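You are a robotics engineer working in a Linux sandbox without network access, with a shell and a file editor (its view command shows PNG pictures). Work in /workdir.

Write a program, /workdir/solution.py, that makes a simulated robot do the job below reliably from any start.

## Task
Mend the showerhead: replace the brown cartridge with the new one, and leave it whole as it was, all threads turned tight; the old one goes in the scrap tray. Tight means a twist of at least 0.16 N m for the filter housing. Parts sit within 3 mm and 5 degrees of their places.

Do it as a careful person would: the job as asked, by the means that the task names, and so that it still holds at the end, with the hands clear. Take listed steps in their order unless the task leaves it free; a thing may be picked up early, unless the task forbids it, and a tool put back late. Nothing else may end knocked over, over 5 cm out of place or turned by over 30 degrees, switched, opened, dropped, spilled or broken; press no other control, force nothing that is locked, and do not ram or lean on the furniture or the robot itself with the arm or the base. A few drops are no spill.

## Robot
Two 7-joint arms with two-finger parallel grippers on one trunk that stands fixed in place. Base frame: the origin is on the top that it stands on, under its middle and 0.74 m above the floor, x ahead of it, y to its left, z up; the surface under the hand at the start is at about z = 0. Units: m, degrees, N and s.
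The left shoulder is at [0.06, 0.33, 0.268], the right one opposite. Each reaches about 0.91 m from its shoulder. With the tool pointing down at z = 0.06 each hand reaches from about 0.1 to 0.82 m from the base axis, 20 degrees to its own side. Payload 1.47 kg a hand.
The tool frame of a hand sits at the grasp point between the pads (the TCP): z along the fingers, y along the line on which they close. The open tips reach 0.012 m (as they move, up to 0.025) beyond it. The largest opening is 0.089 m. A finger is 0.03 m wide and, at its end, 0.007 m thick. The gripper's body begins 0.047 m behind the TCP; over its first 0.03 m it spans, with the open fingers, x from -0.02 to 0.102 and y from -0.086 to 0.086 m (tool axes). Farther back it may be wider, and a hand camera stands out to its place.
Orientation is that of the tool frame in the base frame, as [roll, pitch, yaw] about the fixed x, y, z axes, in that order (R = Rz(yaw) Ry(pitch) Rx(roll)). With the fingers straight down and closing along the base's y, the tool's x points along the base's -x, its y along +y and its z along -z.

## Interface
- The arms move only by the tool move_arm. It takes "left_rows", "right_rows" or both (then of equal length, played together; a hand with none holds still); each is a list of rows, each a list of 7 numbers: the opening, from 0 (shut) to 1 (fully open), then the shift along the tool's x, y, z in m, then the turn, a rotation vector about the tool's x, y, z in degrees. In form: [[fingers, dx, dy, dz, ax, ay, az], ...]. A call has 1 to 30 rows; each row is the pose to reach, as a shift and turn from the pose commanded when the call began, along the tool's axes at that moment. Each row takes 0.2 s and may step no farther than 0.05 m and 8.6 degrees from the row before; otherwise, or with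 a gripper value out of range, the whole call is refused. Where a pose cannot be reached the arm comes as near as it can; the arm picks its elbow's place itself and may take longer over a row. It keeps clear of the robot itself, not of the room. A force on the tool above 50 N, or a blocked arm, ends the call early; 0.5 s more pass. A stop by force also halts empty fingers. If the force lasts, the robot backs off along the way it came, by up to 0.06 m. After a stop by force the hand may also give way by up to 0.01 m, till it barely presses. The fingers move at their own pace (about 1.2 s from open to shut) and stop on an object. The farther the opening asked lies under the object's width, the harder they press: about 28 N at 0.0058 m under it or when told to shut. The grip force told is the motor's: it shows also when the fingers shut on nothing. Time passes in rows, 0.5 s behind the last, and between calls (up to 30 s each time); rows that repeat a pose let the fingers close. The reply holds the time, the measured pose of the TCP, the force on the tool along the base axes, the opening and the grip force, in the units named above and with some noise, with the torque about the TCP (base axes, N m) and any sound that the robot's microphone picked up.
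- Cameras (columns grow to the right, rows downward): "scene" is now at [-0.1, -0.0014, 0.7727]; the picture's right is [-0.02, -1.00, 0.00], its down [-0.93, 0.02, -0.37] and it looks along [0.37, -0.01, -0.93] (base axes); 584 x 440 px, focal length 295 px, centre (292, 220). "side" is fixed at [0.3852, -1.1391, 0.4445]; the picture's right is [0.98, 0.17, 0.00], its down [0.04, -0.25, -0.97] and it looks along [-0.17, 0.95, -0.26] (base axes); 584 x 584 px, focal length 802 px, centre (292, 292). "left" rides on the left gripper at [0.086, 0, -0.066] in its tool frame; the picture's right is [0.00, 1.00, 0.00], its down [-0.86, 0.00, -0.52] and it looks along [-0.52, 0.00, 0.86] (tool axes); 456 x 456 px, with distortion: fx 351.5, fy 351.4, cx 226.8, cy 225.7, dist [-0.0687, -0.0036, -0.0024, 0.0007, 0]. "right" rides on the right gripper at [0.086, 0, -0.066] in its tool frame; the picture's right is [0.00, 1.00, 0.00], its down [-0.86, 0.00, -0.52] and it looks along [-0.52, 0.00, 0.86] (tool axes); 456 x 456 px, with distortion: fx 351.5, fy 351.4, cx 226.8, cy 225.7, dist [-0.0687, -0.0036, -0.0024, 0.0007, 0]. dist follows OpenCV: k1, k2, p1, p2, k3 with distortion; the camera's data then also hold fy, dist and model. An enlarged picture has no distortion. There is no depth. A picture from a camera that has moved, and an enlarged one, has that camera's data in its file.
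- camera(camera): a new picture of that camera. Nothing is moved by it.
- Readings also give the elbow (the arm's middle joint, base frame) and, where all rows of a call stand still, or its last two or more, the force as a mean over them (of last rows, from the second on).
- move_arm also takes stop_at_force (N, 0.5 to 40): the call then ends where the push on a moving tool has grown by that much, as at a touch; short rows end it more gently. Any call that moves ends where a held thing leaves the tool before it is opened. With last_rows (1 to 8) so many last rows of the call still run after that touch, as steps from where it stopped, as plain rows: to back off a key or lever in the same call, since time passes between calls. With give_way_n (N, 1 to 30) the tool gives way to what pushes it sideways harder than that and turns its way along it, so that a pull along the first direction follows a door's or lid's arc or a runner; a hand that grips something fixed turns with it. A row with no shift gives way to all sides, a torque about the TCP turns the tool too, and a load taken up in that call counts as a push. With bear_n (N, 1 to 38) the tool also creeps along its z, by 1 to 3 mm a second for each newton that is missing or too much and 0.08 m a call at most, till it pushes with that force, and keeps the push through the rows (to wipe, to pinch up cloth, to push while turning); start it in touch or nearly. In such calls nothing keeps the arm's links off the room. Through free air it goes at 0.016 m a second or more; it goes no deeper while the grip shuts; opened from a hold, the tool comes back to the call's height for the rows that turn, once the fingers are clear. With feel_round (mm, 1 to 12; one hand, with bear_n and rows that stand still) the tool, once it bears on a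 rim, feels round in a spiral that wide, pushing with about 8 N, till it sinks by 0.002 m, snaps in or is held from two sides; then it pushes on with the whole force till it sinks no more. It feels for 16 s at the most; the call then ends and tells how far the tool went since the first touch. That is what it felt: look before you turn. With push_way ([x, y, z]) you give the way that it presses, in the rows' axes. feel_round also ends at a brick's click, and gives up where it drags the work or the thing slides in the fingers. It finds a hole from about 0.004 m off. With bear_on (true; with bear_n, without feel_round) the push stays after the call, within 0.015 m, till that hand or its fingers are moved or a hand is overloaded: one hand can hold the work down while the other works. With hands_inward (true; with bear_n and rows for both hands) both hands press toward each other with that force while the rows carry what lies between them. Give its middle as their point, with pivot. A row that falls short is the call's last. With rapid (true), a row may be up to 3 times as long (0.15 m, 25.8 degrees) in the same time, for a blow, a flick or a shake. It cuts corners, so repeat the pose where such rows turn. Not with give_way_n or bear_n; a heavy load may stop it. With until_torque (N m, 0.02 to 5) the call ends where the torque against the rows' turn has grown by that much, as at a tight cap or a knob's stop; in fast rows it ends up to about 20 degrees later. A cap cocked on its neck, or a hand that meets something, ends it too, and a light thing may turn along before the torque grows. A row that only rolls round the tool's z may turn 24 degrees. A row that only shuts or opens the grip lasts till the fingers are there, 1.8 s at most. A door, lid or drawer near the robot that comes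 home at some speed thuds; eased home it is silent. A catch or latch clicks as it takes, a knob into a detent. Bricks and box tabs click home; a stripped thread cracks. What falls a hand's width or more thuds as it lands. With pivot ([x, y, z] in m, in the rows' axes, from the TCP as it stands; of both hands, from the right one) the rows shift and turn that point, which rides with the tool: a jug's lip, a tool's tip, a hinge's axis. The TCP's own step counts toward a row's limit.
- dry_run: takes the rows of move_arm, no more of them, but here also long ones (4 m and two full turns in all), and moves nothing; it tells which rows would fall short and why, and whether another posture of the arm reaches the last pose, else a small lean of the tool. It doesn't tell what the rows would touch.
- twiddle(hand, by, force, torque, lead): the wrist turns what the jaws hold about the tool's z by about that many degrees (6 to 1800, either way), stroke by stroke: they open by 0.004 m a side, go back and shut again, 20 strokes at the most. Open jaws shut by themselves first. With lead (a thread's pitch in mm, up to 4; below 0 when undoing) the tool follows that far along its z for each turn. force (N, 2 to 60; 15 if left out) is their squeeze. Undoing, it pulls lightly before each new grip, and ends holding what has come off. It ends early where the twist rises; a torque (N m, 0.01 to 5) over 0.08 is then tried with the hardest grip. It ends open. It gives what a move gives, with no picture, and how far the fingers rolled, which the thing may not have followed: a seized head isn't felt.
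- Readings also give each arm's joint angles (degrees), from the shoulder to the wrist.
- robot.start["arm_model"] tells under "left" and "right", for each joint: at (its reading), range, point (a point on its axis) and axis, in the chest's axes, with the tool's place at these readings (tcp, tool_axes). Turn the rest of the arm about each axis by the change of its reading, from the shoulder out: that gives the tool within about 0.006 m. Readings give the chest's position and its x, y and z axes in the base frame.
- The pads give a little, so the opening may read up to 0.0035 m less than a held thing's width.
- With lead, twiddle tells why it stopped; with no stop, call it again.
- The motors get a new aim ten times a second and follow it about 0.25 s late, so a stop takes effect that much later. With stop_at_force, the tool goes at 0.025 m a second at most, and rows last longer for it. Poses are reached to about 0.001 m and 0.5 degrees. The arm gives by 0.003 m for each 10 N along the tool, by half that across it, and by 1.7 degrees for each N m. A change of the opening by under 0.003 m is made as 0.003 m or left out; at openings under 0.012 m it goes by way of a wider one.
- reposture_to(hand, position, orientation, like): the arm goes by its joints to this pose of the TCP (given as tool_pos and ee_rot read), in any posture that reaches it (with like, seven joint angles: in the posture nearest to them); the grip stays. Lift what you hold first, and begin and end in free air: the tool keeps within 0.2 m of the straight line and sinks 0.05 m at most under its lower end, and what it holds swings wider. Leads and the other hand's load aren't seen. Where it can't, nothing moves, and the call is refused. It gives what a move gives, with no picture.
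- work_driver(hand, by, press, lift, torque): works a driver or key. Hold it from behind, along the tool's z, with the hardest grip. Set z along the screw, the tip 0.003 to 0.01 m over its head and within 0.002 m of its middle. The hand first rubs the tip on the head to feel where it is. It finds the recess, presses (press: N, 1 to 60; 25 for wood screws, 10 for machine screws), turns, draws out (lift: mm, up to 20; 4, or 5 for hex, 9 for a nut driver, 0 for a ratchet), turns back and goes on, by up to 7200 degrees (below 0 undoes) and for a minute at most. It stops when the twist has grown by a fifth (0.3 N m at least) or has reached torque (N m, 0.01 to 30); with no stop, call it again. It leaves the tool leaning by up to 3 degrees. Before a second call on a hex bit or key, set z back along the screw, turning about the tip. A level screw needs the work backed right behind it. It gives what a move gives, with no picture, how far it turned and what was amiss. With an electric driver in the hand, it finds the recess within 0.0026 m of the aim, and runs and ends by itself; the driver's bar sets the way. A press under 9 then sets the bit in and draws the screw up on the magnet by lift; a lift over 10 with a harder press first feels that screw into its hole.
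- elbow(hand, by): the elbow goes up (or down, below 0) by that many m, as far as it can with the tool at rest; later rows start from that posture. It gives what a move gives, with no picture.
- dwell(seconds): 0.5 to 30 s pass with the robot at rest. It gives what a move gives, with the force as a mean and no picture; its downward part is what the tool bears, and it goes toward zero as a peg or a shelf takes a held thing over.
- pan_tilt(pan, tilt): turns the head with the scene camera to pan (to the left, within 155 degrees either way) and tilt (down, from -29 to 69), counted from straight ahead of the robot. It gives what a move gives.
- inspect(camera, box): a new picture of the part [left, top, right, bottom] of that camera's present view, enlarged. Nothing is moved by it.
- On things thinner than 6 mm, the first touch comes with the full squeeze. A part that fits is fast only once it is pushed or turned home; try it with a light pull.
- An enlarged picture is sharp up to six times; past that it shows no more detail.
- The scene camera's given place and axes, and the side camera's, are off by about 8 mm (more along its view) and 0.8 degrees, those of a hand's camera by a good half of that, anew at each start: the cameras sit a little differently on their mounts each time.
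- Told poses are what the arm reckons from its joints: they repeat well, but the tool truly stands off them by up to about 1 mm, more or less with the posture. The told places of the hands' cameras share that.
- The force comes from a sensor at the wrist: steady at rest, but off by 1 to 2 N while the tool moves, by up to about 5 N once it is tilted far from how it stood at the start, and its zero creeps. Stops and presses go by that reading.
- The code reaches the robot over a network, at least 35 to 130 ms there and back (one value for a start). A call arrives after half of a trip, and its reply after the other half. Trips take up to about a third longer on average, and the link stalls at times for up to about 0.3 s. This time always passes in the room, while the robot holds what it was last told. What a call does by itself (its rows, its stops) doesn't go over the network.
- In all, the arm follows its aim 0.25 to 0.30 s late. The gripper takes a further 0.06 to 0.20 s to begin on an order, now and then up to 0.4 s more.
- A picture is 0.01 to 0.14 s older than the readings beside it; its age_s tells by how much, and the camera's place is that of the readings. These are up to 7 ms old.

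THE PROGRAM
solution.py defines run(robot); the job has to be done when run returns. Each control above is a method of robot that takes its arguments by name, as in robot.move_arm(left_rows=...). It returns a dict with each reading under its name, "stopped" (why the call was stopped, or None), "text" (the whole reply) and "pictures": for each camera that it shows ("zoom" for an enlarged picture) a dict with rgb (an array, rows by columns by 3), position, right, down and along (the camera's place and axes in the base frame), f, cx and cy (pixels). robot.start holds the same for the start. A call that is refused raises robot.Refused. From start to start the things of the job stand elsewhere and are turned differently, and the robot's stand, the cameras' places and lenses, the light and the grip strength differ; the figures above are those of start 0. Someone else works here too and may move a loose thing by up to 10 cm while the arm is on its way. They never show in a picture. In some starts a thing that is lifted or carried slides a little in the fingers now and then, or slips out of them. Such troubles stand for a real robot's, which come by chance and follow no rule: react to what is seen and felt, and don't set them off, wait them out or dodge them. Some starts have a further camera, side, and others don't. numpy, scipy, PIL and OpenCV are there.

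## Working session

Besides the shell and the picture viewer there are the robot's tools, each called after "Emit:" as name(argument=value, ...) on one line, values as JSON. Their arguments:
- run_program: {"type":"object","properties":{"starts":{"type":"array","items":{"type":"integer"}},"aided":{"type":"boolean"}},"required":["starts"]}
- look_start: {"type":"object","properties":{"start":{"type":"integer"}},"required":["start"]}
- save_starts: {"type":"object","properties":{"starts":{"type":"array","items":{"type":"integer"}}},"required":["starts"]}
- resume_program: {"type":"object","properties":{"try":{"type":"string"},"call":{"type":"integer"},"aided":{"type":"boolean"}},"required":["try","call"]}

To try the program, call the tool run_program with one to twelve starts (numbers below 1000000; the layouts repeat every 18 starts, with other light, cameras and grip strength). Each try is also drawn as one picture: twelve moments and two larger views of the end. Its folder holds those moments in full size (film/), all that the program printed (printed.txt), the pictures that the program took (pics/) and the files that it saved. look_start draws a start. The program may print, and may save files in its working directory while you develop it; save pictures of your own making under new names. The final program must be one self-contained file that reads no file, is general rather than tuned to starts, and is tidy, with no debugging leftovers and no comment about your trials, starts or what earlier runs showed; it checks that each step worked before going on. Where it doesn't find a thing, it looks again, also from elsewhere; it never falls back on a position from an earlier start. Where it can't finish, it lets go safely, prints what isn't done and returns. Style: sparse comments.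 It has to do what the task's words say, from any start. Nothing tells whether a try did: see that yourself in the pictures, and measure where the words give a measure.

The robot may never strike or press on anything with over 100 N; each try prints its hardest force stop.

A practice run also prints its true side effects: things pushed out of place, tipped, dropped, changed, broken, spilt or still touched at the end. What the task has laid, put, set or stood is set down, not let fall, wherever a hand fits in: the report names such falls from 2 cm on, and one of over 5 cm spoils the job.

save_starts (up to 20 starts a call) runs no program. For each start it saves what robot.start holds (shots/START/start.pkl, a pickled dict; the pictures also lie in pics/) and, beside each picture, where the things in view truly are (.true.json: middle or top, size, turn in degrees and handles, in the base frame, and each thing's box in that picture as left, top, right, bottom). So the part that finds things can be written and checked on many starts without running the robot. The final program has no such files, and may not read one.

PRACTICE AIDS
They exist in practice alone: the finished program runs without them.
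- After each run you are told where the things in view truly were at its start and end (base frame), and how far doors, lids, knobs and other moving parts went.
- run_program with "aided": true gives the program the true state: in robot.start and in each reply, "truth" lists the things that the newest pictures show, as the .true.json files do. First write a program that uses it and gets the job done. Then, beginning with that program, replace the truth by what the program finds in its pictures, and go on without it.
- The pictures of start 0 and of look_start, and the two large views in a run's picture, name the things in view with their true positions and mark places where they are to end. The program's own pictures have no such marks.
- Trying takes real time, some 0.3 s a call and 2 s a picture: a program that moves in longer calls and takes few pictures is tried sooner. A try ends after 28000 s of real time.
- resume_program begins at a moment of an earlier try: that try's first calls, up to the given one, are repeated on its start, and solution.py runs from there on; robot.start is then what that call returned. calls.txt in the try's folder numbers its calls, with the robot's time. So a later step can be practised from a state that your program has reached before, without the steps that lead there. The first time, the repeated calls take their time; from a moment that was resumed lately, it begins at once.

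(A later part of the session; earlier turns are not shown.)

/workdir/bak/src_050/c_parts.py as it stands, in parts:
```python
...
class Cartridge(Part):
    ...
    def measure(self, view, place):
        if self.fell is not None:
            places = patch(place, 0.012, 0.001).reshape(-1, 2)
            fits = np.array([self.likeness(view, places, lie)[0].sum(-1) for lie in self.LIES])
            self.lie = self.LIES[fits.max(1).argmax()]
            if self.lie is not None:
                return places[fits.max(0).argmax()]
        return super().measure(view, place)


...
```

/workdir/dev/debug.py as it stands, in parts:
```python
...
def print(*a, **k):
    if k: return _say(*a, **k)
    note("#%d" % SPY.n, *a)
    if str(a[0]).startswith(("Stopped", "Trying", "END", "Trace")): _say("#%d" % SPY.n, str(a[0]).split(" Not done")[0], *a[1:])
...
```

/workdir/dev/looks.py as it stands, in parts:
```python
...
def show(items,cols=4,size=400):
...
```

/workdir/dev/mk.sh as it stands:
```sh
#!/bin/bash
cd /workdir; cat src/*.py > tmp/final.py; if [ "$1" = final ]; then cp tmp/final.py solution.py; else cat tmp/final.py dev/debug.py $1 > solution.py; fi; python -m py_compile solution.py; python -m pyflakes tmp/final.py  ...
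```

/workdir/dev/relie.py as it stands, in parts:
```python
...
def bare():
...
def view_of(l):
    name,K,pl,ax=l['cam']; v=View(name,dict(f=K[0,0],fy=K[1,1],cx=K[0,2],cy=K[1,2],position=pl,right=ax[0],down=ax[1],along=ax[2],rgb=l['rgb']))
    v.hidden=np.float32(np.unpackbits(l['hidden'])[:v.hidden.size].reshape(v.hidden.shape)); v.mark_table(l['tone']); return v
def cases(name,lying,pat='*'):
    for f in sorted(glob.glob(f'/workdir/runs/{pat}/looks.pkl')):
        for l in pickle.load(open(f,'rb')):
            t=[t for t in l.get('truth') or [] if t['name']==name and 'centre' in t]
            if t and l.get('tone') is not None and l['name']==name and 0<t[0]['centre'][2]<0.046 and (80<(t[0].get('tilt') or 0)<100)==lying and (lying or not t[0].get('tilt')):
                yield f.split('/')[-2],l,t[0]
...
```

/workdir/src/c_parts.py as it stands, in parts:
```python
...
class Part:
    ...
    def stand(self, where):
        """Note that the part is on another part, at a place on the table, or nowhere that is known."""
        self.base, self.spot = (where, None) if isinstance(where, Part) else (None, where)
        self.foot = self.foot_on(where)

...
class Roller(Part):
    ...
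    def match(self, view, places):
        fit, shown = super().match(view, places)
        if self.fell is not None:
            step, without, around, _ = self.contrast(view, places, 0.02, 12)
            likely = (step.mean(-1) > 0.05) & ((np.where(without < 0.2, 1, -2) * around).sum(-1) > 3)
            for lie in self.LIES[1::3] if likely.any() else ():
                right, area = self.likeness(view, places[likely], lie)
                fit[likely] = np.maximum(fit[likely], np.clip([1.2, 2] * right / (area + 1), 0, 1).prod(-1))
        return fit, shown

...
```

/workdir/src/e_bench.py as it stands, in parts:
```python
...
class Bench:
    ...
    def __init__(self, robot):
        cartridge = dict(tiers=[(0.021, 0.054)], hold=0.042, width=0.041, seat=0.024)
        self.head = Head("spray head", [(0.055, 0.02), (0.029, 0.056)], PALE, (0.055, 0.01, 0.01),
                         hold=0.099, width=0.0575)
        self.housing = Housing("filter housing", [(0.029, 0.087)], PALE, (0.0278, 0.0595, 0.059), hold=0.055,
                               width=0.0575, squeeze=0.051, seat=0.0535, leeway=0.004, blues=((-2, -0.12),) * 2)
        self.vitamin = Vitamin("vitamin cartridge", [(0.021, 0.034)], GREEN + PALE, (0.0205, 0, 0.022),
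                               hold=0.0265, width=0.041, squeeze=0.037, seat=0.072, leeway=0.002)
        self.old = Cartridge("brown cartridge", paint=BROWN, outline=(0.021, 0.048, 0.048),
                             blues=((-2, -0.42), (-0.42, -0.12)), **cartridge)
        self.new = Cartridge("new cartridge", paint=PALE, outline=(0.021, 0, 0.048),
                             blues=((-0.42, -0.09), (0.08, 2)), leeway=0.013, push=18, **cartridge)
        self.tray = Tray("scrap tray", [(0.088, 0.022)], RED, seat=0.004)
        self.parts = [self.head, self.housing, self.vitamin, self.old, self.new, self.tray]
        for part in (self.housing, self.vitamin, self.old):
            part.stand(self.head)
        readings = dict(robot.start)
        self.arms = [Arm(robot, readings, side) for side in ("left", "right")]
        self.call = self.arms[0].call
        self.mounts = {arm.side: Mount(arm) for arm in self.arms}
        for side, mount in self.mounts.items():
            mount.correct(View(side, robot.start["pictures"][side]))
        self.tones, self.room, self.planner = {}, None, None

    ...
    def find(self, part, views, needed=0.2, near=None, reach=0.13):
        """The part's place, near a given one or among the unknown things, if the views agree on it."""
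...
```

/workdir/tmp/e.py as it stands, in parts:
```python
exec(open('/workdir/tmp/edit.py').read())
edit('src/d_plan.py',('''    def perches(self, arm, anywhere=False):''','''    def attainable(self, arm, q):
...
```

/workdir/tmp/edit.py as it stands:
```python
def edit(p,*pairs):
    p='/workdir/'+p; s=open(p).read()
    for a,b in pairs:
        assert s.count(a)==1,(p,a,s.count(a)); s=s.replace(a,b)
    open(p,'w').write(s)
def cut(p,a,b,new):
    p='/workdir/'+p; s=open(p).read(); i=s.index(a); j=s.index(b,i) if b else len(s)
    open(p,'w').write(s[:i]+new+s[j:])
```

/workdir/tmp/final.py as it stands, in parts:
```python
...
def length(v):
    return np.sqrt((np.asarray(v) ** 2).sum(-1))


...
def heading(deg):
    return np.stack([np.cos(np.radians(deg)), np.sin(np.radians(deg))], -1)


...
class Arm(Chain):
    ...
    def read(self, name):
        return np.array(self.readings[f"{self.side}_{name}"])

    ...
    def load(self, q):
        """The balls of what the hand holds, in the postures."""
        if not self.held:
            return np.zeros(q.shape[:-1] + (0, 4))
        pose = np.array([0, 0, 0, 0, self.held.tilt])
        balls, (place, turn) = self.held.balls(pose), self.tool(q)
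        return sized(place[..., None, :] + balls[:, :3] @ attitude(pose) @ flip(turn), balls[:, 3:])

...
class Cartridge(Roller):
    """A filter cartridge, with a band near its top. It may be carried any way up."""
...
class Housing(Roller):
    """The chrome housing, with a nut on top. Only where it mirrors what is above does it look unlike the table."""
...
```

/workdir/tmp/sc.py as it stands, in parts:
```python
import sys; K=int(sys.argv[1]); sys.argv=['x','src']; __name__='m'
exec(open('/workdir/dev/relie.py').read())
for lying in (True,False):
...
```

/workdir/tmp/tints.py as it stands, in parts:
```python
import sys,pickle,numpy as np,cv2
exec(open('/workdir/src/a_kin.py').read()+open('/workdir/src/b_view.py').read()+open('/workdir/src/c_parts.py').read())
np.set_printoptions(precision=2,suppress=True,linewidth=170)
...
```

View /workdir/tmp/v.png

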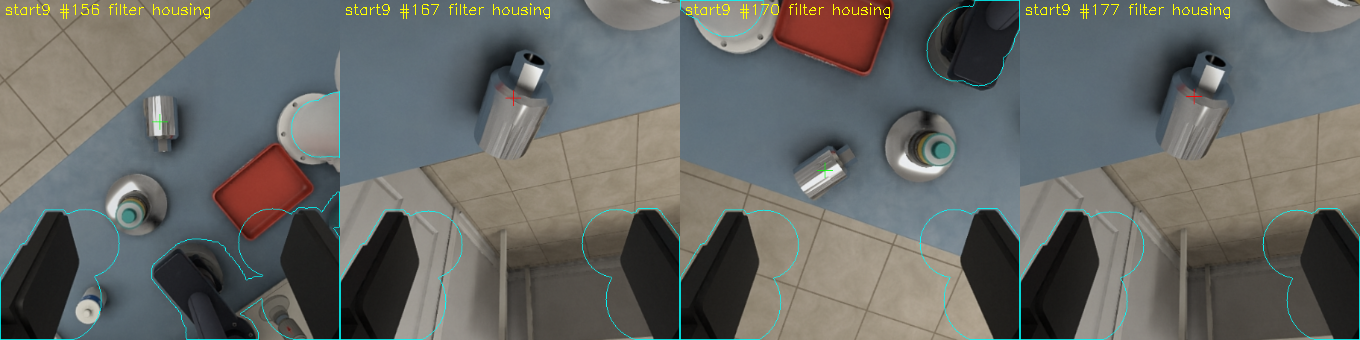

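```bash
cd /workdir && python - <<'E'
exec(open('tmp/edit.py').read())
edit('src/c_parts.py',
("""            for lie in self.LIES[1::3] if likely.any() else ():""",
"""            if self.lie is not None:
                likely |= length(places - self.place) < 0.015
            for lie in self.LIES[1::3] if likely.any() else ():"""))
E
grep -n "\.lie\b" src/*.py | cut -c1-150
cat > tmp/tr.py <<'E'
import sys; LO=float(sys.argv[1]); sys.argv=['x','src']; __name__='m'
exec(open('/workdir/dev/relie.py').read())
seen={}; out=[]
for run,l,t in cases('filter housing',True):
    z=l['cam'][2][2]; key=(run,round(z,1),tuple(np.round(t['centre'][:2],2)))
    if z<0.2 or seen.get(key,0)>=1 or (run.startswith('050') and sum(k[0]==run for k in seen)>3): continue
    seen[key]=seen.get(key,0)+1
    b=bare(); part=b.housing; part.blues=((LO,-0.12),)*2; c=np.array(t['centre'][:2]); v=view_of(l); part.fell=c; part.lie=0; part.stand(np.array(l['place']) if length(l['place']-c)<0.02 else c)
    r=b.find(part,[v],near=part.place)
    if r is None or part.lie is None: out.append(f'{run[9:]} z{z:.2f} '+('MISS' if r is None else 'UP')); continue
    h=heading(part.lie); e=r-c; out.append(f'{run[9:]} z{z:.2f} {part.lie} {1000*e@h:.0f} {1000*e@(h[::-1]*[-1,1]):.0f}')
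print(LO,'; '.join(out))
E
export OMP_NUM_THREADS=1 OPENBLAS_NUM_THREADS=1; python tmp/tr.py -2 & python tmp/tr.py -0.55; wait
```

```text
src/c_parts.py:116:            if self.lie is not None:
src/c_parts.py:129:            self.lie, place = self.LIES[best], places[fits[best] >= fits.max() - 0.02 * abs(fits.max())].mean(0)
src/c_parts.py:130:        return super().measure(view, place) if self.lie is None else place
src/d_plan.py:290:                above = held.raised(held.pose(part.place, 0, part.lie + turn + np.arange(-18, 19, 6)), HOVER)
src/e_bench.py:171:        place, lie = part.place, part.lie
src/e_bench.py:175:        alike = part.lie is lie if None in (lie, part.lie) else abs(wrap(part.lie - lie)) < 15
src/e_bench.py:200:        if part.lie is None and not self.sight(arm, part):
src/e_bench.py:219:            return planner.transfer(part, planner.grasps(part), where) if part.lie is None else planner.pickup(part)
src/e_bench.py:227:        if part.lie is None:
src/e_bench.py:230:            part.lie = None
src/e_bench.py:328:        if part.lie is not None and where is self.tray and length(part.place - self.tray.place) < 0.07:Traceback (most recent call last):
  File "/workdir/tmp/tr.py", line 8, in <module>
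    b=bare(); part=b.housing; part.blues=((LO,-0.12),)*2; c=np.array(t['centre'][:2]); v=view_of(l); part.fell=c; part.lie=0; part.stand(np.array(l['place']) if length(l['place']-c)<0.02 else c)
                                                                                                                                                                        ~~~~~~~~~~^~
TypeError: unsupported operand type(s) for -: 'NoneType' and 'float'
Traceback (most recent call last):
  File "/workdir/tmp/tr.py", line 8, in <module>
    b=bare(); part=b.housing; part.blues=((LO,-0.12),)*2; c=np.array(t['centre'][:2]); v=view_of(l); part.fell=c; part.lie=0; part.stand(np.array(l['place']) if length(l['place']-c)<0.02 else c)
                                                                                                                                                                        ~~~~~~~~~~^~
TypeError: unsupported operand type(s) for -: 'NoneType' and 'float'
```

```bash
cd /workdir && sed -i "s/if length(l\['place'\]-c)<0.02/if l['place'] is not None and length(l['place']-c)<0.02/" tmp/tr.py; export OMP_NUM_THREADS=1 OPENBLAS_NUM_THREADS=1; python tmp/tr.py -2 > tmp/a.txt & python tmp/tr.py -0.55; wait; cat tmp/a.txt
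```

```text
-0.55 208 z0.49 310 -10 -0; 208 z0.41 310 -9 1; 208 z0.25 310 -10 1; 208 z0.40 320 -9 0; 1 z0.50 80 -8 1; 1 z0.23 80 -9 -1; 1 z0.50 90 -8 -1; 1 z0.40 90 -8 -2; 1 z0.30 90 -8 -0; 1 z0.22 90 -8 -1; 10 z0.49 80 -55 -114; 10 z0.30 0 -11 -0; 10 z0.22 0 -11 0; 13 z0.47 350 -10 -3; 13 z0.24 0 -11 -1; 7 z0.51 210 -12 3; 7 z0.23 200 -10 2; 13 z0.48 130 -15 -3; 13 z0.21 130 -10 1; 15 z0.46 40 -9 -1; 15 z0.23 40 -10 -0; 2 z0.48 230 -10 5; 2 z0.24 230 -8 -2; 7 z0.51 200 -11 0; 7 z0.23 190 -11 2; 9 z0.47 150 -11 -1; 9 z0.23 150 -10 -5; 9 z0.42 150 -9 1
-2.0 208 z0.49 310 -10 -0; 208 z0.41 310 -9 1; 208 z0.25 310 -10 1; 208 z0.40 320 -9 0; 1 z0.50 80 -8 1; 1 z0.23 80 -9 -1; 1 z0.50 90 -8 -1; 1 z0.40 90 -8 -2; 1 z0.30 90 -8 -0; 1 z0.22 90 -8 -1; 10 z0.49 80 -55 -114; 10 z0.30 0 -11 -0; 10 z0.22 0 -11 0; 13 z0.47 350 -10 -3; 13 z0.24 0 -11 -1; 7 z0.51 200 -12 1; 7 z0.23 200 -10 2; 13 z0.48 130 -15 -3; 13 z0.21 130 -10 1; 15 z0.46 40 -9 -1; 15 z0.23 40 -10 -1; 2 z0.48 230 -10 5; 2 z0.24 230 -8 -2; 7 z0.51 200 -11 0; 7 z0.23 190 -11 2; 9 z0.47 150 -11 -1; 9 z0.23 150 -10 -5; 9 z0.42 150 -9 1
```

```bash
cd /workdir && dev/mk.sh dev/toppleh.py && grep -c "likely |= " solution.py && cp -r src bak/src_053
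```

```text
1874 tmp/final.py
1
```

Emit:
run_program(starts=[9,0,4,17], aided=true)

```text
start 9: the program ran to its end; ended at 498 s after 339 calls; force stops 0; side effects: none; picture: runs/053_start9/film.png
truly, at the start (base frame, m): spray head middle [0.157, -0.002, 0.028], turned 125.0 degrees; new cartridge middle [0.073, 0.169, 0.027], turned 23.0 degrees; filter housing middle [0.157, -0.002, 0.088], turned 125.0 degrees; scrap tray top [0.034, -0.188, 0.004], turned 90.0 degrees
truly, at the end (base frame, m): spray head middle [0.159, -0.002, 0.028], turned -165.0 degrees; new cartridge middle [0.073, 0.169, 0.027], turned 23.0 degrees; vitamin cartridge middle [0.159, -0.002, 0.084], turned -166.0 degrees; strainer middle [0.159, -0.002, 0.098], turned -167.0 degrees; filter housing middle [0.159, -0.002, 0.097], turned -115.0 degrees; brown cartridge middle [0.159, -0.002, 0.051], turned -165.0 degrees; scrap tray top [0.034, -0.188, 0.004], turned 90.0 degrees; scrap tray middle [0.034, -0.188, 0.011], turned 90.0 degrees; leaflet middle [-0.204, 0.083, 0.133], turned 86.0 degrees
#144 Trying again: the filter housing slipped out of the fingers.

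start 0: the program ran to its end; ended at 365 s after 244 calls; force stops 0; side effects: none; picture: runs/053_start0/film.png
truly, at the start (base frame, m): spray head middle [0.208, -0.071, 0.028], turned -42.0 degrees; new cartridge middle [0.134, -0.234, 0.027], turned -86.0 degrees; filter housing middle [0.208, -0.071, 0.088], turned -42.0 degrees; scrap tray top [0.171, 0.155, 0.004], turned -120.0 degrees; leaflet middle [0.475, -0.182, 0.133], turned -101.0 degrees; pen pot middle [0.365, 0.13, 0.05], turned -97.0 degrees
truly, at the end (base frame, m): spray head middle [0.207, -0.07, 0.028], turned -31.0 degrees; new cartridge middle [0.134, -0.234, 0.027], turned -86.0 degrees; filter housing middle [0.207, -0.07, 0.097], turned -63.0 degrees; scrap tray top [0.171, 0.155, 0.004], turned -120.0 degrees; pen pot middle [0.585, 0.43, 0.05], turned -99.0 degrees; leaflet middle [0.475, -0.182, 0.133], turned -101.0 degrees; pen pot middle [0.365, 0.13, 0.05], turned -97.0 degrees; scrap tray middle [0.171, 0.155, 0.011], turned -120.0 degrees
#146 Trying again: the filter housing slipped out of the fingers.

start 4: the program ran to its end; ended at 571 s after 439 calls; force stops 0; side effects: none; picture: runs/053_start4/film.png
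truly, at the start (base frame, m): spray head middle [0.198, 0.268, 0.028], turned -129.0 degrees; new cartridge middle [0.098, 0.121, 0.027], turned -39.0 degrees; filter housing middle [0.198, 0.268, 0.088], turned -129.0 degrees; pen pot middle [0.365, 0.53, 0.05], turned -97.0 degrees; leaflet middle [0.438, 0.2, 0.133], turned -82.0 degrees; scrap tray middle [0.095, 0.516, 0.011], turned -79.0 degrees
truly, at the end (base frame, m): spray head middle [0.247, 0.131, 0.028], turned -149.0 degrees; new cartridge middle [0.098, 0.121, 0.027], turned -39.0 degrees; vitamin cartridge middle [0.247, 0.131, 0.084], turned -150.0 degrees; strainer middle [0.247, 0.131, 0.098], turned -150.0 degrees; filter housing middle [0.304, 0.27, 0.029], turned -155.0 degrees; brown cartridge middle [0.247, 0.131, 0.051], turned -149.0 degrees; scrap tray top [0.095, 0.516, 0.004], turned -79.0 degrees; leaflet middle [0.438, 0.2, 0.133], turned -82.0 degrees
#178 Trying again: the filter housing slipped out of the fingers.
#222 Trying again: no hand can get at the filter housing.
#255 Trying again: no hand can get at the filter housing.
#280 Trying again: no hand can get at the filter housing.
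#307 Trying again: no hand can get at the filter housing.
#330 Trying again: no hand can get at the filter housing.
#357 Trying again: no hand can get at the filter housing.
#380 Trying again: no hand can get at the filter housing.
#406 Trying again: no hand can get at the filter housing.
#433 Stopped: no hand can get at the filter housing.

start 17: the program ran to its end; ended at 400 s after 267 calls; force stops 0; side effects: none; picture: runs/053_start17/film.png
truly, at the start (base frame, m): spray head middle [0.079, 0.144, 0.028], turned -123.0 degrees; new cartridge middle [0.216, 0.087, 0.027], turned 152.0 degrees; filter housing middle [0.079, 0.144, 0.088], turned -123.0 degrees; scrap tray top [0.219, 0.329, 0.004], turned -38.0 degrees; leaflet middle [0.474, 0.186, 0.133], turned -89.0 degrees; pen pot middle [0.365, 0.53, 0.05], turned -97.0 degrees; scrap tray middle [0.219, 0.329, 0.011], turned -38.0 degrees
truly, at the end (base frame, m): spray head middle [0.079, 0.144, 0.028], turned -102.0 degrees; new cartridge middle [0.216, 0.087, 0.027], turned 152.0 degrees; filter housing middle [0.079, 0.144, 0.097], turned -24.0 degrees; scrap tray top [0.219, 0.329, 0.004], turned -38.0 degrees; leaflet middle [0.474, 0.186, 0.133], turned -89.0 degrees; scrap tray middle [0.219, 0.329, 0.011], turned -38.0 degrees
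#153 Trying again: the filter housing slipped out of the fingers.
```

```bash
cd /workdir && awk '/DROPPED/{p=1} p' runs/053_start4/log.txt | grep -v "route\|scene \[" | cut -c1-150 | head -8; grep -h "took lying" runs/053_start*/log.txt | cut -c1-80
python - <<'E'
import pickle,sys
sys.path.insert(0,'/workdir/dev'); from looks import show
run='053_start4'
show([(run,l['n']) for l in pickle.load(open(f'/workdir/runs/{run}/looks.pkl','rb')) if l['n']>178][:2],2,360)
E
```

```text
#174 DROPPED filter housing [  0.2197   0.2799   0.1762 216.      -0.    ]
  #175 move_arm ['heard: thud']
#176 SLIP right filter housing hand [  0.2197   0.2799   0.1762 216.      -0.    ] gap 0.0851 t 272.8
      right [('filter housing', [0.304, 0.27, 0.029], 90, None)]
#178 Trying again: the filter housing slipped out of the fingers.
#186 locate filter housing right None err None z 0.492 90 lie None 0.4s
#189 locate filter housing left None err None z 0.487 90 lie None 1.1s
#193 locate filter housing right None err None z 0.477 90 lie None 1.4s
#168 took lying 0 0.0575 0.012 0.0563
#182 took lying 15 0.0575 0.012 0.0565
#171 took lying 15 0.0575 0.012 0.0576
```

View /workdir/tmp/v.png

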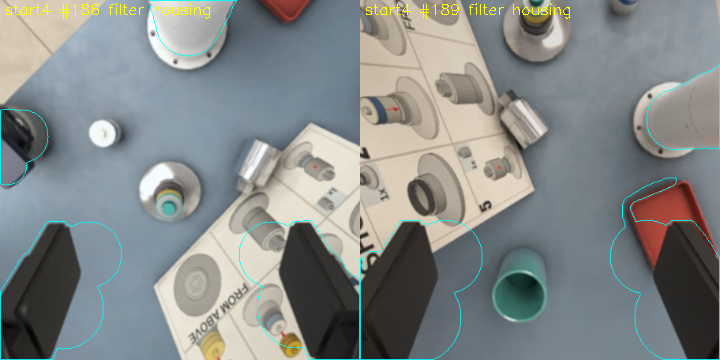

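```bash
cd /workdir && sed -n 74,153p src/c_parts.py && dev/mk.sh final && grep -c "practice\|SPY\|pickle\|open(" solution.py; awk 'length>120' solution.py | wc -l; tail -14 solution.py; cmp solution.py tmp/final.py && echo clean; python -c "
import solution as s; print(s.Cartridge.SKIN.shape, s.Housing.SKIN.shape)"
```

```text
        return place


def lathe(*outline):
    """Evenly strewn points, and their normals, on a round body with an outline of (radius, height)."""
    rows = []
    for a, b in zip(np.array(outline), np.array(outline[1:])):
        out, up = unit(b - a)[::-1] * [1, -1]
        for radius, z in np.linspace(a, b, 2 * round(length(b - a) / 0.006) + 1)[1::2]:
            ways = heading(np.linspace(0, 360, round(radius / 0.0011), endpoint=False))
            rows.append(np.hstack([at_height(radius * ways, z), at_height(out * ways, up)]))
    return np.hsplit(np.concatenate(rows), 2)


@dataclass(eq=False)
class Roller(Part):
    """A part that can be stood up again after a fall. A zone of its skin near the top tells its ends apart."""

    blues: tuple = ()       # the range of blueness of its body and of that zone

    LIES = [None, *range(0, 360, 10)]
    UPRIGHT = 1.0           # how much better a lying pose has to fit

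    def telling(self, rays, normals):
        """The share of each point of the skin that looks toward the camera and stands out from the table."""
        return np.maximum((rays * normals).sum(-1), 0)

    def likeness(self, view, places, lie):
        """For body and zone: the area that shows in its colour less that which shows the table, and all that shows."""
        turn = np.eye(3) if lie is None else spin(2, lie) @ spin(1, 90)
        points = at_height(places, self.MIDDLE if lie is None else self.radius)[:, None] + self.SKIN @ turn.T
        rays, zones = view.place - points, np.column_stack([~self.ZONE, self.ZONE])
        area = self.telling(unit(rays), self.NORMALS @ turn.T) / length(rays) ** 2 * view.shows(points)
        (least, most), (blue, green, _) = (zones @ self.blues).T, np.moveaxis(view.sample(view.tint, points), -1, 0)
        right = (blue > least) & (blue < most) & (abs(green) < 0.25)
        return (area * (right - view.sample(view.table, points))) @ zones, area @ zones

    def match(self, view, places):
        fit, shown = super().match(view, places)
        if self.fell is not None:
            step, without, around, _ = self.contrast(view, places, 0.02, 12)
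            likely = (step.mean(-1) > 0.05) & ((np.where(without < 0.2, 1, -2) * around).sum(-1) > 3)
            if self.lie is not None:
                likely |= length(places - self.place) < 0.015
            for lie in self.LIES[1::3] if likely.any() else ():
                right, area = self.likeness(view, places[likely], lie)
                fit[likely] = np.maximum(fit[likely], np.clip([1.2, 2] * right / (area + 1), 0, 1).prod(-1))
        return fit, shown

    def measure(self, view, place):
        if self.fell is not None:
            places = patch(place, self.height / 4, self.height / 48).reshape(-1, 2)
            fits = np.array([self.likeness(view, places, lie)[0].sum(-1) for lie in self.LIES])
            fits[0] *= self.UPRIGHT
            best = fits.max(1).argmax()
            self.lie, place = self.LIES[best], places[fits[best] >= fits.max() - 0.02 * abs(fits.max())].mean(0)
        return super().measure(view, place) if self.lie is None else place


class Cartridge(Roller):
    """A filter cartridge, with a band near its top. It may be carried any way up."""

    MIDDLE = 0.024
    SKIN, NORMALS = lathe((0, -0.024), (0.021, -0.024), (0.021, 0.024), (0, 0.024))
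    ZONE = abs(SKIN[:, 2] - 0.013) < 0.006


class Housing(Roller):
    """The chrome housing, with a nut on top. Only where it mirrors what is above does it look unlike the table."""

    MIDDLE, UPRIGHT = 0.033, 1.18
    SKIN, NORMALS = lathe((.029, -.033), (.029, .0265), (.023, .033), (.0125, .033), (.0125, .054), (.0065, .054))
    ZONE = SKIN[:, 2] > 0.034

    def telling(self, rays, normals):
        facing = super().telling(rays, normals)
        return facing * np.clip(1 + 2.5 * (2 * facing * normals[..., 2] - rays[..., 2]), 0, 1)


class Head(Part):
1874 tmp/final.py
0
0
                self.rise(arm, 0.28)


def run(robot):
    job = Job(robot)
    steps = job.steps()
    for index, (_, step) in enumerate(steps):
        try:
            step()
        except Exception as trouble:
            print(f"Stopped: {trouble}. Not done: {'; '.join(name for name, _ in steps[index:])}.")
            break
    with suppress(Trouble):
        job.leave()
clean
(228, 3) (359, 3)
```

Emit:
run_program(starts=[212,213,214,215,216,217,218,219,220,221,222,223])

```text
start 212: the program ran to its end; ended at 821 s after 585 calls; force stops 0; side effects: none; picture: runs/054_start212/film.png
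truly, at the start (base frame, m): spray head middle [0.207, 0.291, 0.028], turned -72.0 degrees; new cartridge middle [0.241, 0.042, 0.027], turned 40.0 degrees; filter housing middle [0.207, 0.291, 0.088], turned -72.0 degrees; pen pot middle [0.365, 0.53, 0.05], turned -97.0 degrees; leaflet middle [0.434, 0.245, 0.133], turned -89.0 degrees; scrap tray middle [0.109, 0.541, 0.011], turned -84.0 degrees; face tissues box middle [0.585, -0.33, 0.06], turned -81.0 degrees; pen pot middle [0.585, 0.83, 0.05], turned -99.0 degrees
truly, at the end (base frame, m): spray head middle [0.218, 0.285, 0.028], turned -46.0 degrees; new cartridge middle [0.218, 0.285, 0.051], turned 95.0 degrees; vitamin cartridge middle [0.218, 0.286, 0.084], turned 41.0 degrees; strainer middle [0.218, 0.285, 0.098], turned 46.0 degrees; filter housing middle [0.218, 0.285, 0.088], turned 113.0 degrees; leaflet middle [0.434, 0.245, 0.133], turned -89.0 degrees; pen pot middle [0.365, 0.53, 0.05], turned -97.0 degrees; scrap tray middle [0.109, 0.541, 0.011], turned -84.0 degrees

start 213: the program ran to its end; ended at 905 s after 602 calls; force stops 0; side effects: none; picture: runs/054_start213/film.png
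truly, at the start (base frame, m): spray head middle [0.169, 0.213, 0.028], turned -11.0 degrees; new cartridge middle [0.177, -0.042, 0.027], turned 136.0 degrees; filter housing middle [0.169, 0.213, 0.088], turned -11.0 degrees; scrap tray top [0.103, 0.554, 0.004], turned -59.0 degrees; pen pot middle [0.365, 0.53, 0.05], turned -97.0 degrees; leaflet middle [0.398, 0.243, 0.133], turned -80.0 degrees; face tissues box middle [0.585, -0.33, 0.06], turned -81.0 degrees; scrap tray middle [0.103, 0.554, 0.011], turned -59.0 degrees
truly, at the end (base frame, m): spray head middle [0.169, 0.217, 0.028], turned -27.0 degrees; new cartridge middle [0.17, 0.218, 0.051], turned 136.0 degrees; filter housing middle [0.169, 0.217, 0.088], turned -153.0 degrees; brown cartridge middle [0.103, 0.556, 0.031], turned -40.0 degrees; scrap tray top [0.103, 0.554, 0.004], turned -59.0 degrees; leaflet middle [0.398, 0.243, 0.133], turned -80.0 degrees; scrap tray middle [0.103, 0.554, 0.011], turned -59.0 degrees; pen pot middle [0.365, 0.53, 0.05], turned -97.0 degrees

start 214: the program ran to its end; ended at 820 s after 581 calls; force stops 0; side effects: none; picture: runs/054_start214/film.png
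truly, at the start (base frame, m): spray head middle [0.214, 0.213, 0.028], turned -123.0 degrees; new cartridge middle [0.158, -0.033, 0.027], turned -68.0 degrees; filter housing middle [0.214, 0.213, 0.088], turned -123.0 degrees; leaflet middle [0.461, 0.244, 0.133], turned -91.0 degrees; pen pot middle [0.365, 0.53, 0.05], turned -97.0 degrees; scrap tray middle [0.181, 0.484, 0.011], turned -65.0 degrees
truly, at the end (base frame, m): spray head middle [0.216, 0.215, 0.028], turned -67.0 degrees; new cartridge middle [0.216, 0.215, 0.051], turned -37.0 degrees; filter housing middle [0.216, 0.215, 0.088], turned 65.0 degrees; brown cartridge middle [0.18, 0.486, 0.031], turned 83.0 degrees; scrap tray top [0.181, 0.484, 0.004], turned -65.0 degrees; pen pot middle [0.585, 0.83, 0.05], turned -99.0 degrees; leaflet middle [0.461, 0.244, 0.133], turned -91.0 degrees; pen pot middle [0.365, 0.53, 0.05], turned -97.0 degrees; scrap tray middle [0.181, 0.484, 0.011], turned -65.0 degrees

start 215: the program ran to its end; ended at 1004 s after 718 calls; force stops 0; side effects: none; picture: runs/054_start215/film.png
truly, at the start (base frame, m): spray head middle [0.079, 0.144, 0.028], turned -123.0 degrees; new cartridge middle [0.216, 0.087, 0.027], turned 152.0 degrees; filter housing middle [0.079, 0.144, 0.088], turned -123.0 degrees; scrap tray top [0.219, 0.329, 0.004], turned -38.0 degrees; pen pot middle [0.365, 0.53, 0.05], turned -97.0 degrees; leaflet middle [0.474, 0.186, 0.133], turned -89.0 degrees; scrap tray middle [0.219, 0.329, 0.011], turned -38.0 degrees; pen pot middle [0.585, 0.83, 0.05], turned -99.0 degrees
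truly, at the end (base frame, m): spray head middle [0.191, -0.081, 0.028], turned 123.0 degrees; new cartridge middle [0.191, -0.08, 0.051], turned 48.0 degrees; vitamin cartridge middle [0.191, -0.08, 0.084], turned -153.0 degrees; strainer middle [0.19, -0.08, 0.098], turned -156.0 degrees; filter housing middle [0.044, -0.086, 0.044], turned -114.0 degrees; brown cartridge middle [0.217, 0.332, 0.031], turned -117.0 degrees; scrap tray top [0.219, 0.329, 0.004], turned -38.0 degrees
Trying again: the filter housing has moved.
Trying again: no hand can get at the filter housing.
Trying again: no hand can get at the filter housing.
Trying again: no hand can get at the filter housing.
Trying again: no hand can get at the filter housing.
Trying again: no hand can get at the filter housing.
Trying again: no hand can get at the filter housing.
Trying again: no hand can get at the filter housing.
Trying again: no hand can get at the filter housing.
Stopped: no hand can get at the filter housing. Not done: put on the filter housing; screw the filter housing tight; stand the showerhead in its place.

start 216: the program ran to its end; ended at 829 s after 569 calls; force stops 0; side effects: none; picture: runs/054_start216/film.png
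truly, at the start (base frame, m): spray head middle [0.208, -0.071, 0.028], turned -42.0 degrees; new cartridge middle [0.134, -0.234, 0.027], turned -86.0 degrees; filter housing middle [0.208, -0.071, 0.088], turned -42.0 degrees; scrap tray top [0.171, 0.155, 0.004], turned -120.0 degrees; leaflet middle [0.475, -0.182, 0.133], turned -101.0 degrees; pen pot middle [0.365, 0.13, 0.05], turned -97.0 degrees
truly, at the end (base frame, m): spray head middle [0.205, -0.072, 0.028], turned -30.0 degrees; new cartridge middle [0.205, -0.072, 0.051], turned -83.0 degrees; filter housing middle [0.205, -0.072, 0.088], turned -129.0 degrees; brown cartridge middle [0.174, 0.154, 0.031], turned -100.0 degrees; scrap tray top [0.171, 0.155, 0.004], turned -120.0 degrees; leaflet middle [0.475, -0.182, 0.133], turned -101.0 degrees; pen pot middle [0.365, 0.13, 0.05], turned -97.0 degrees; scrap tray middle [0.171, 0.155, 0.011], turned -120.0 degrees
Trying again: the filter housing slipped out of the fingers.
Trying again: the new cartridge has moved.

start 217: the program ran to its end; ended at 974 s after 658 calls; force stops 0; side effects: none; picture: runs/054_start217/film.png
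truly, at the start (base frame, m): spray head middle [0.159, -0.202, 0.028], turned -75.0 degrees; new cartridge middle [0.246, -0.527, 0.027], turned -54.0 degrees; filter housing middle [0.159, -0.202, 0.088], turned -75.0 degrees; scrap tray top [0.171, 0.067, 0.004], turned -119.0 degrees; pen pot middle [0.365, 0.03, 0.05], turned -97.0 degrees; leaflet middle [0.475, -0.295, 0.133], turned -95.0 degrees; scrap tray middle [0.171, 0.067, 0.011], turned -119.0 degrees
truly, at the end (base frame, m): spray head middle [0.16, -0.201, 0.028], turned -110.0 degrees; new cartridge middle [0.159, -0.201, 0.051], turned 10.0 degrees; filter housing middle [0.16, -0.201, 0.088], turned 47.0 degrees; brown cartridge middle [0.173, 0.064, 0.031], turned -8.0 degrees; scrap tray top [0.171, 0.067, 0.004], turned -119.0 degrees; face tissues box middle [0.585, -0.83, 0.06], turned -81.0 degrees; leaflet middle [0.475, -0.295, 0.133], turned -95.0 degrees; scrap tray middle [0.171, 0.067, 0.011], turned -119.0 degrees; pen pot middle [0.365, 0.03, 0.05], turned -97.0 degrees

start 218: the program ran to its end; ended at 898 s after 629 calls; force stops 0; side effects: none; picture: runs/054_start218/film.png
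truly, at the start (base frame, m): spray head middle [0.155, 0.225, 0.028], turned -91.0 degrees; new cartridge middle [0.247, 0.025, 0.027], turned -167.0 degrees; filter housing middle [0.155, 0.225, 0.088], turned -91.0 degrees; leaflet middle [0.418, 0.227, 0.133], turned -89.0 degrees; pen pot middle [0.365, 0.53, 0.05], turned -97.0 degrees; scrap tray middle [0.226, 0.478, 0.011], turned -87.0 degrees
truly, at the end (base frame, m): spray head middle [0.155, 0.224, 0.028], turned -61.0 degrees; new cartridge middle [0.155, 0.224, 0.051], turned 143.0 degrees; filter housing middle [0.155, 0.224, 0.088], turned 89.0 degrees; leaflet middle [0.418, 0.227, 0.133], turned -89.0 degrees; scrap tray middle [0.226, 0.478, 0.011], turned -87.0 degrees; pen pot middle [0.365, 0.53, 0.05], turned -97.0 degrees

start 219: the program ran to its end; ended at 1045 s after 752 calls; force stops 0; side effects: none; picture: runs/054_start219/film.png
truly, at the start (base frame, m): spray head middle [0.109, -0.151, 0.028], turned -122.0 degrees; new cartridge middle [0.254, -0.403, 0.027], turned 122.0 degrees; filter housing middle [0.109, -0.151, 0.088], turned -122.0 degrees; scrap tray top [0.211, 0.051, 0.004], turned -57.0 degrees; pen pot middle [0.365, 0.03, 0.05], turned -97.0 degrees; leaflet middle [0.469, -0.258, 0.133], turned -96.0 degrees; scrap tray middle [0.211, 0.051, 0.011], turned -57.0 degrees; pen pot middle [0.585, 0.33, 0.05], turned -99.0 degrees
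truly, at the end (base frame, m): spray head middle [0.108, -0.148, 0.028], turned -119.0 degrees; new cartridge middle [0.108, -0.147, 0.051], turned -107.0 degrees; filter housing middle [0.108, -0.148, 0.088], turned 75.0 degrees; brown cartridge middle [0.212, 0.051, 0.031], turned -53.0 degrees; scrap tray top [0.211, 0.051, 0.004], turned -57.0 degrees; scrap tray middle [0.211, 0.051, 0.011], turned -57.0 degrees; face tissues box middle [0.585, -0.83, 0.06], turned -81.0 degrees; pen pot middle [0.365, 0.03, 0.05], turned -97.0 degrees; leaflet middle [0.469, -0.258, 0.133], turned -96.0 degrees

start 220: the program ran to its end; ended at 890 s after 637 calls; force stops 0; side effects: none; picture: runs/054_start220/film.png
truly, at the start (base frame, m): spray head middle [0.198, 0.268, 0.028], turned -129.0 degrees; new cartridge middle [0.098, 0.121, 0.027], turned -39.0 degrees; filter housing middle [0.198, 0.268, 0.088], turned -129.0 degrees; leaflet middle [0.438, 0.2, 0.133], turned -82.0 degrees; pen pot middle [0.365, 0.53, 0.05], turned -97.0 degrees; scrap tray middle [0.095, 0.516, 0.011], turned -79.0 degrees
truly, at the end (base frame, m): spray head middle [0.198, 0.267, 0.028], turned 113.0 degrees; new cartridge middle [0.198, 0.267, 0.051], turned -170.0 degrees; filter housing middle [0.198, 0.267, 0.088], turned -96.0 degrees; brown cartridge middle [0.094, 0.51, 0.031], turned 173.0 degrees; scrap tray top [0.095, 0.516, 0.004], turned -79.0 degrees; leaflet middle [0.438, 0.2, 0.133], turned -82.0 degrees; pen pot middle [0.365, 0.53, 0.05], turned -97.0 degrees; scrap tray middle [0.095, 0.516, 0.011], turned -79.0 degrees

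start 221: the program ran to its end; ended at 1158 s after 696 calls; force stops 0; side effects: none; picture: runs/054_start221/film.png
truly, at the start (base frame, m): spray head middle [0.049, 0.172, 0.028], turned -120.0 degrees; new cartridge middle [0.154, 0.02, 0.027], turned -168.0 degrees; filter housing middle [0.049, 0.172, 0.088], turned -120.0 degrees; scrap tray top [0.29, 0.368, 0.004], turned -118.0 degrees; leaflet middle [0.278, -0.089, 0.133], turned -140.0 degrees; pen pot middle [0.421, 0.187, 0.05], turned -142.0 degrees; scrap tray middle [0.29, 0.368, 0.011], turned -118.0 degrees
truly, at the end (base frame, m): spray head middle [0.05, 0.173, 0.028], turned 13.0 degrees; new cartridge middle [0.05, 0.173, 0.051], turned 111.0 degrees; vitamin cartridge middle [0.05, 0.173, 0.084], turned 24.0 degrees; strainer middle [0.049, 0.173, 0.098], turned 25.0 degrees; filter housing middle [0.05, 0.173, 0.088], turned 167.0 degrees; brown cartridge middle [0.29, 0.368, 0.031], turned -46.0 degrees; scrap tray top [0.29, 0.368, 0.004], turned -118.0 degrees; pen pot middle [0.421, 0.187, 0.05], turned -142.0 degrees; leaflet middle [0.278, -0.089, 0.133], turned -140.0 degrees; scrap tray middle [0.29, 0.368, 0.011], turned -118.0 degrees; pen pot middle [0.788, 0.244, 0.05], turned -144.0 degrees
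Trying again: the left arm found no route.
Trying again: the left arm found no route.
Trying again: the left arm found no route.
Trying again: the left arm found no route.

start 222: the program ran to its end; ended at 1038 s after 791 calls; force stops 0; side effects: none; picture: runs/054_start222/film.png
truly, at the start (base frame, m): spray head middle [0.181, -0.111, 0.028], turned -30.0 degrees; new cartridge middle [0.183, -0.36, 0.027], turned -92.0 degrees; filter housing middle [0.181, -0.111, 0.088], turned -30.0 degrees; scrap tray top [0.125, 0.106, 0.004], turned -95.0 degrees; leaflet middle [0.471, -0.222, 0.133], turned -98.0 degrees; pen pot middle [0.365, 0.13, 0.05], turned -97.0 degrees; face tissues box middle [0.585, -0.73, 0.06], turned -81.0 degrees
truly, at the end (base frame, m): spray head middle [0.184, -0.112, 0.028], turned -26.0 degrees; new cartridge middle [0.184, -0.112, 0.051], turned -41.0 degrees; filter housing middle [0.184, -0.112, 0.088], turned 153.0 degrees; brown cartridge middle [0.125, 0.108, 0.031], turned 164.0 degrees; scrap tray top [0.125, 0.106, 0.004], turned -95.0 degrees; leaflet middle [0.471, -0.222, 0.133], turned -98.0 degrees; scrap tray middle [0.125, 0.106, 0.011], turned -95.0 degrees; pen pot middle [0.365, 0.13, 0.05], turned -97.0 degrees

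start 223: the program ran to its end; ended at 860 s after 594 calls; force stops 0; side effects: none; picture: runs/054_start223/film.png
truly, at the start (base frame, m): spray head middle [0.128, 0.04, 0.028], turned 108.0 degrees; new cartridge middle [0.046, 0.152, 0.027], turned -88.0 degrees; filter housing middle [0.128, 0.04, 0.088], turned 108.0 degrees; scrap tray top [0.079, -0.189, 0.004], turned 87.0 degrees
truly, at the end (base frame, m): spray head middle [0.13, 0.044, 0.028], turned 92.0 degrees; new cartridge middle [0.13, 0.044, 0.051], turned -146.0 degrees; filter housing middle [0.13, 0.044, 0.088], turned -136.0 degrees; brown cartridge middle [0.078, -0.191, 0.031], turned -104.0 degrees; scrap tray top [0.079, -0.189, 0.004], turned 87.0 degrees; scrap tray middle [0.079, -0.189, 0.011], turned 87.0 degrees; leaflet middle [-0.184, 0.104, 0.133], turned 91.0 degrees; pen pot middle [-0.115, -0.18, 0.05], turned 83.0 degrees
Trying again: the filter housing slipped out of the fingers.
Trying again: the new cartridge has moved.
```

```bash
cd /workdir && python - <<'E'
import cv2,numpy as np,json,glob,os
def pics(run):
    out=[]
    for f in sorted(glob.glob(f'runs/{run}/pics/*.json'),key=lambda f:int(os.path.basename(f).split('_')[0])):
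        j=json.load(open(f)); out.append((f[:-5]+'.png',j))
    return out
ims=[]
def add(f,t):
    im=cv2.resize(cv2.imread(f),(340,340)); cv2.putText(im,t+' '+os.path.basename(f)[:-4],(4,14),0,0.5,(0,255,255),1); ims.append(im)
for run,tray in (('054_start212',(0.109,0.541)),('054_start218',(0.226,0.478))):
    c=[f for f,j in pics(run) if np.linalg.norm(np.array(j['position'][:2])-tray)<0.16 and j['position'][2]<0.3]
    add(c[-1],run[9:])
P=pics('054_start215')
low=[(f,j) for f,j in P if j['position'][2]<0.3]
for f,j in low[-5:]: add(f,'215'); print(f,j['position'])
add(P[-1][0],'215')
cv2.imwrite('tmp/v.png',np.vstack([np.hstack(ims[:4]),np.hstack(ims[4:8])]))
E
```

```text
runs/054_start215/pics/440_left.png [0.2743, -0.2463, 0.1342]
runs/054_start215/pics/456_left.png [0.2695, -0.1131, 0.1862]
runs/054_start215/pics/471_left.png [0.2698, -0.1142, 0.2569]
runs/054_start215/pics/479_left.png [0.1388, -0.1193, 0.2569]
runs/054_start215/pics/481_left.png [0.1389, -0.1204, 0.1799]
```

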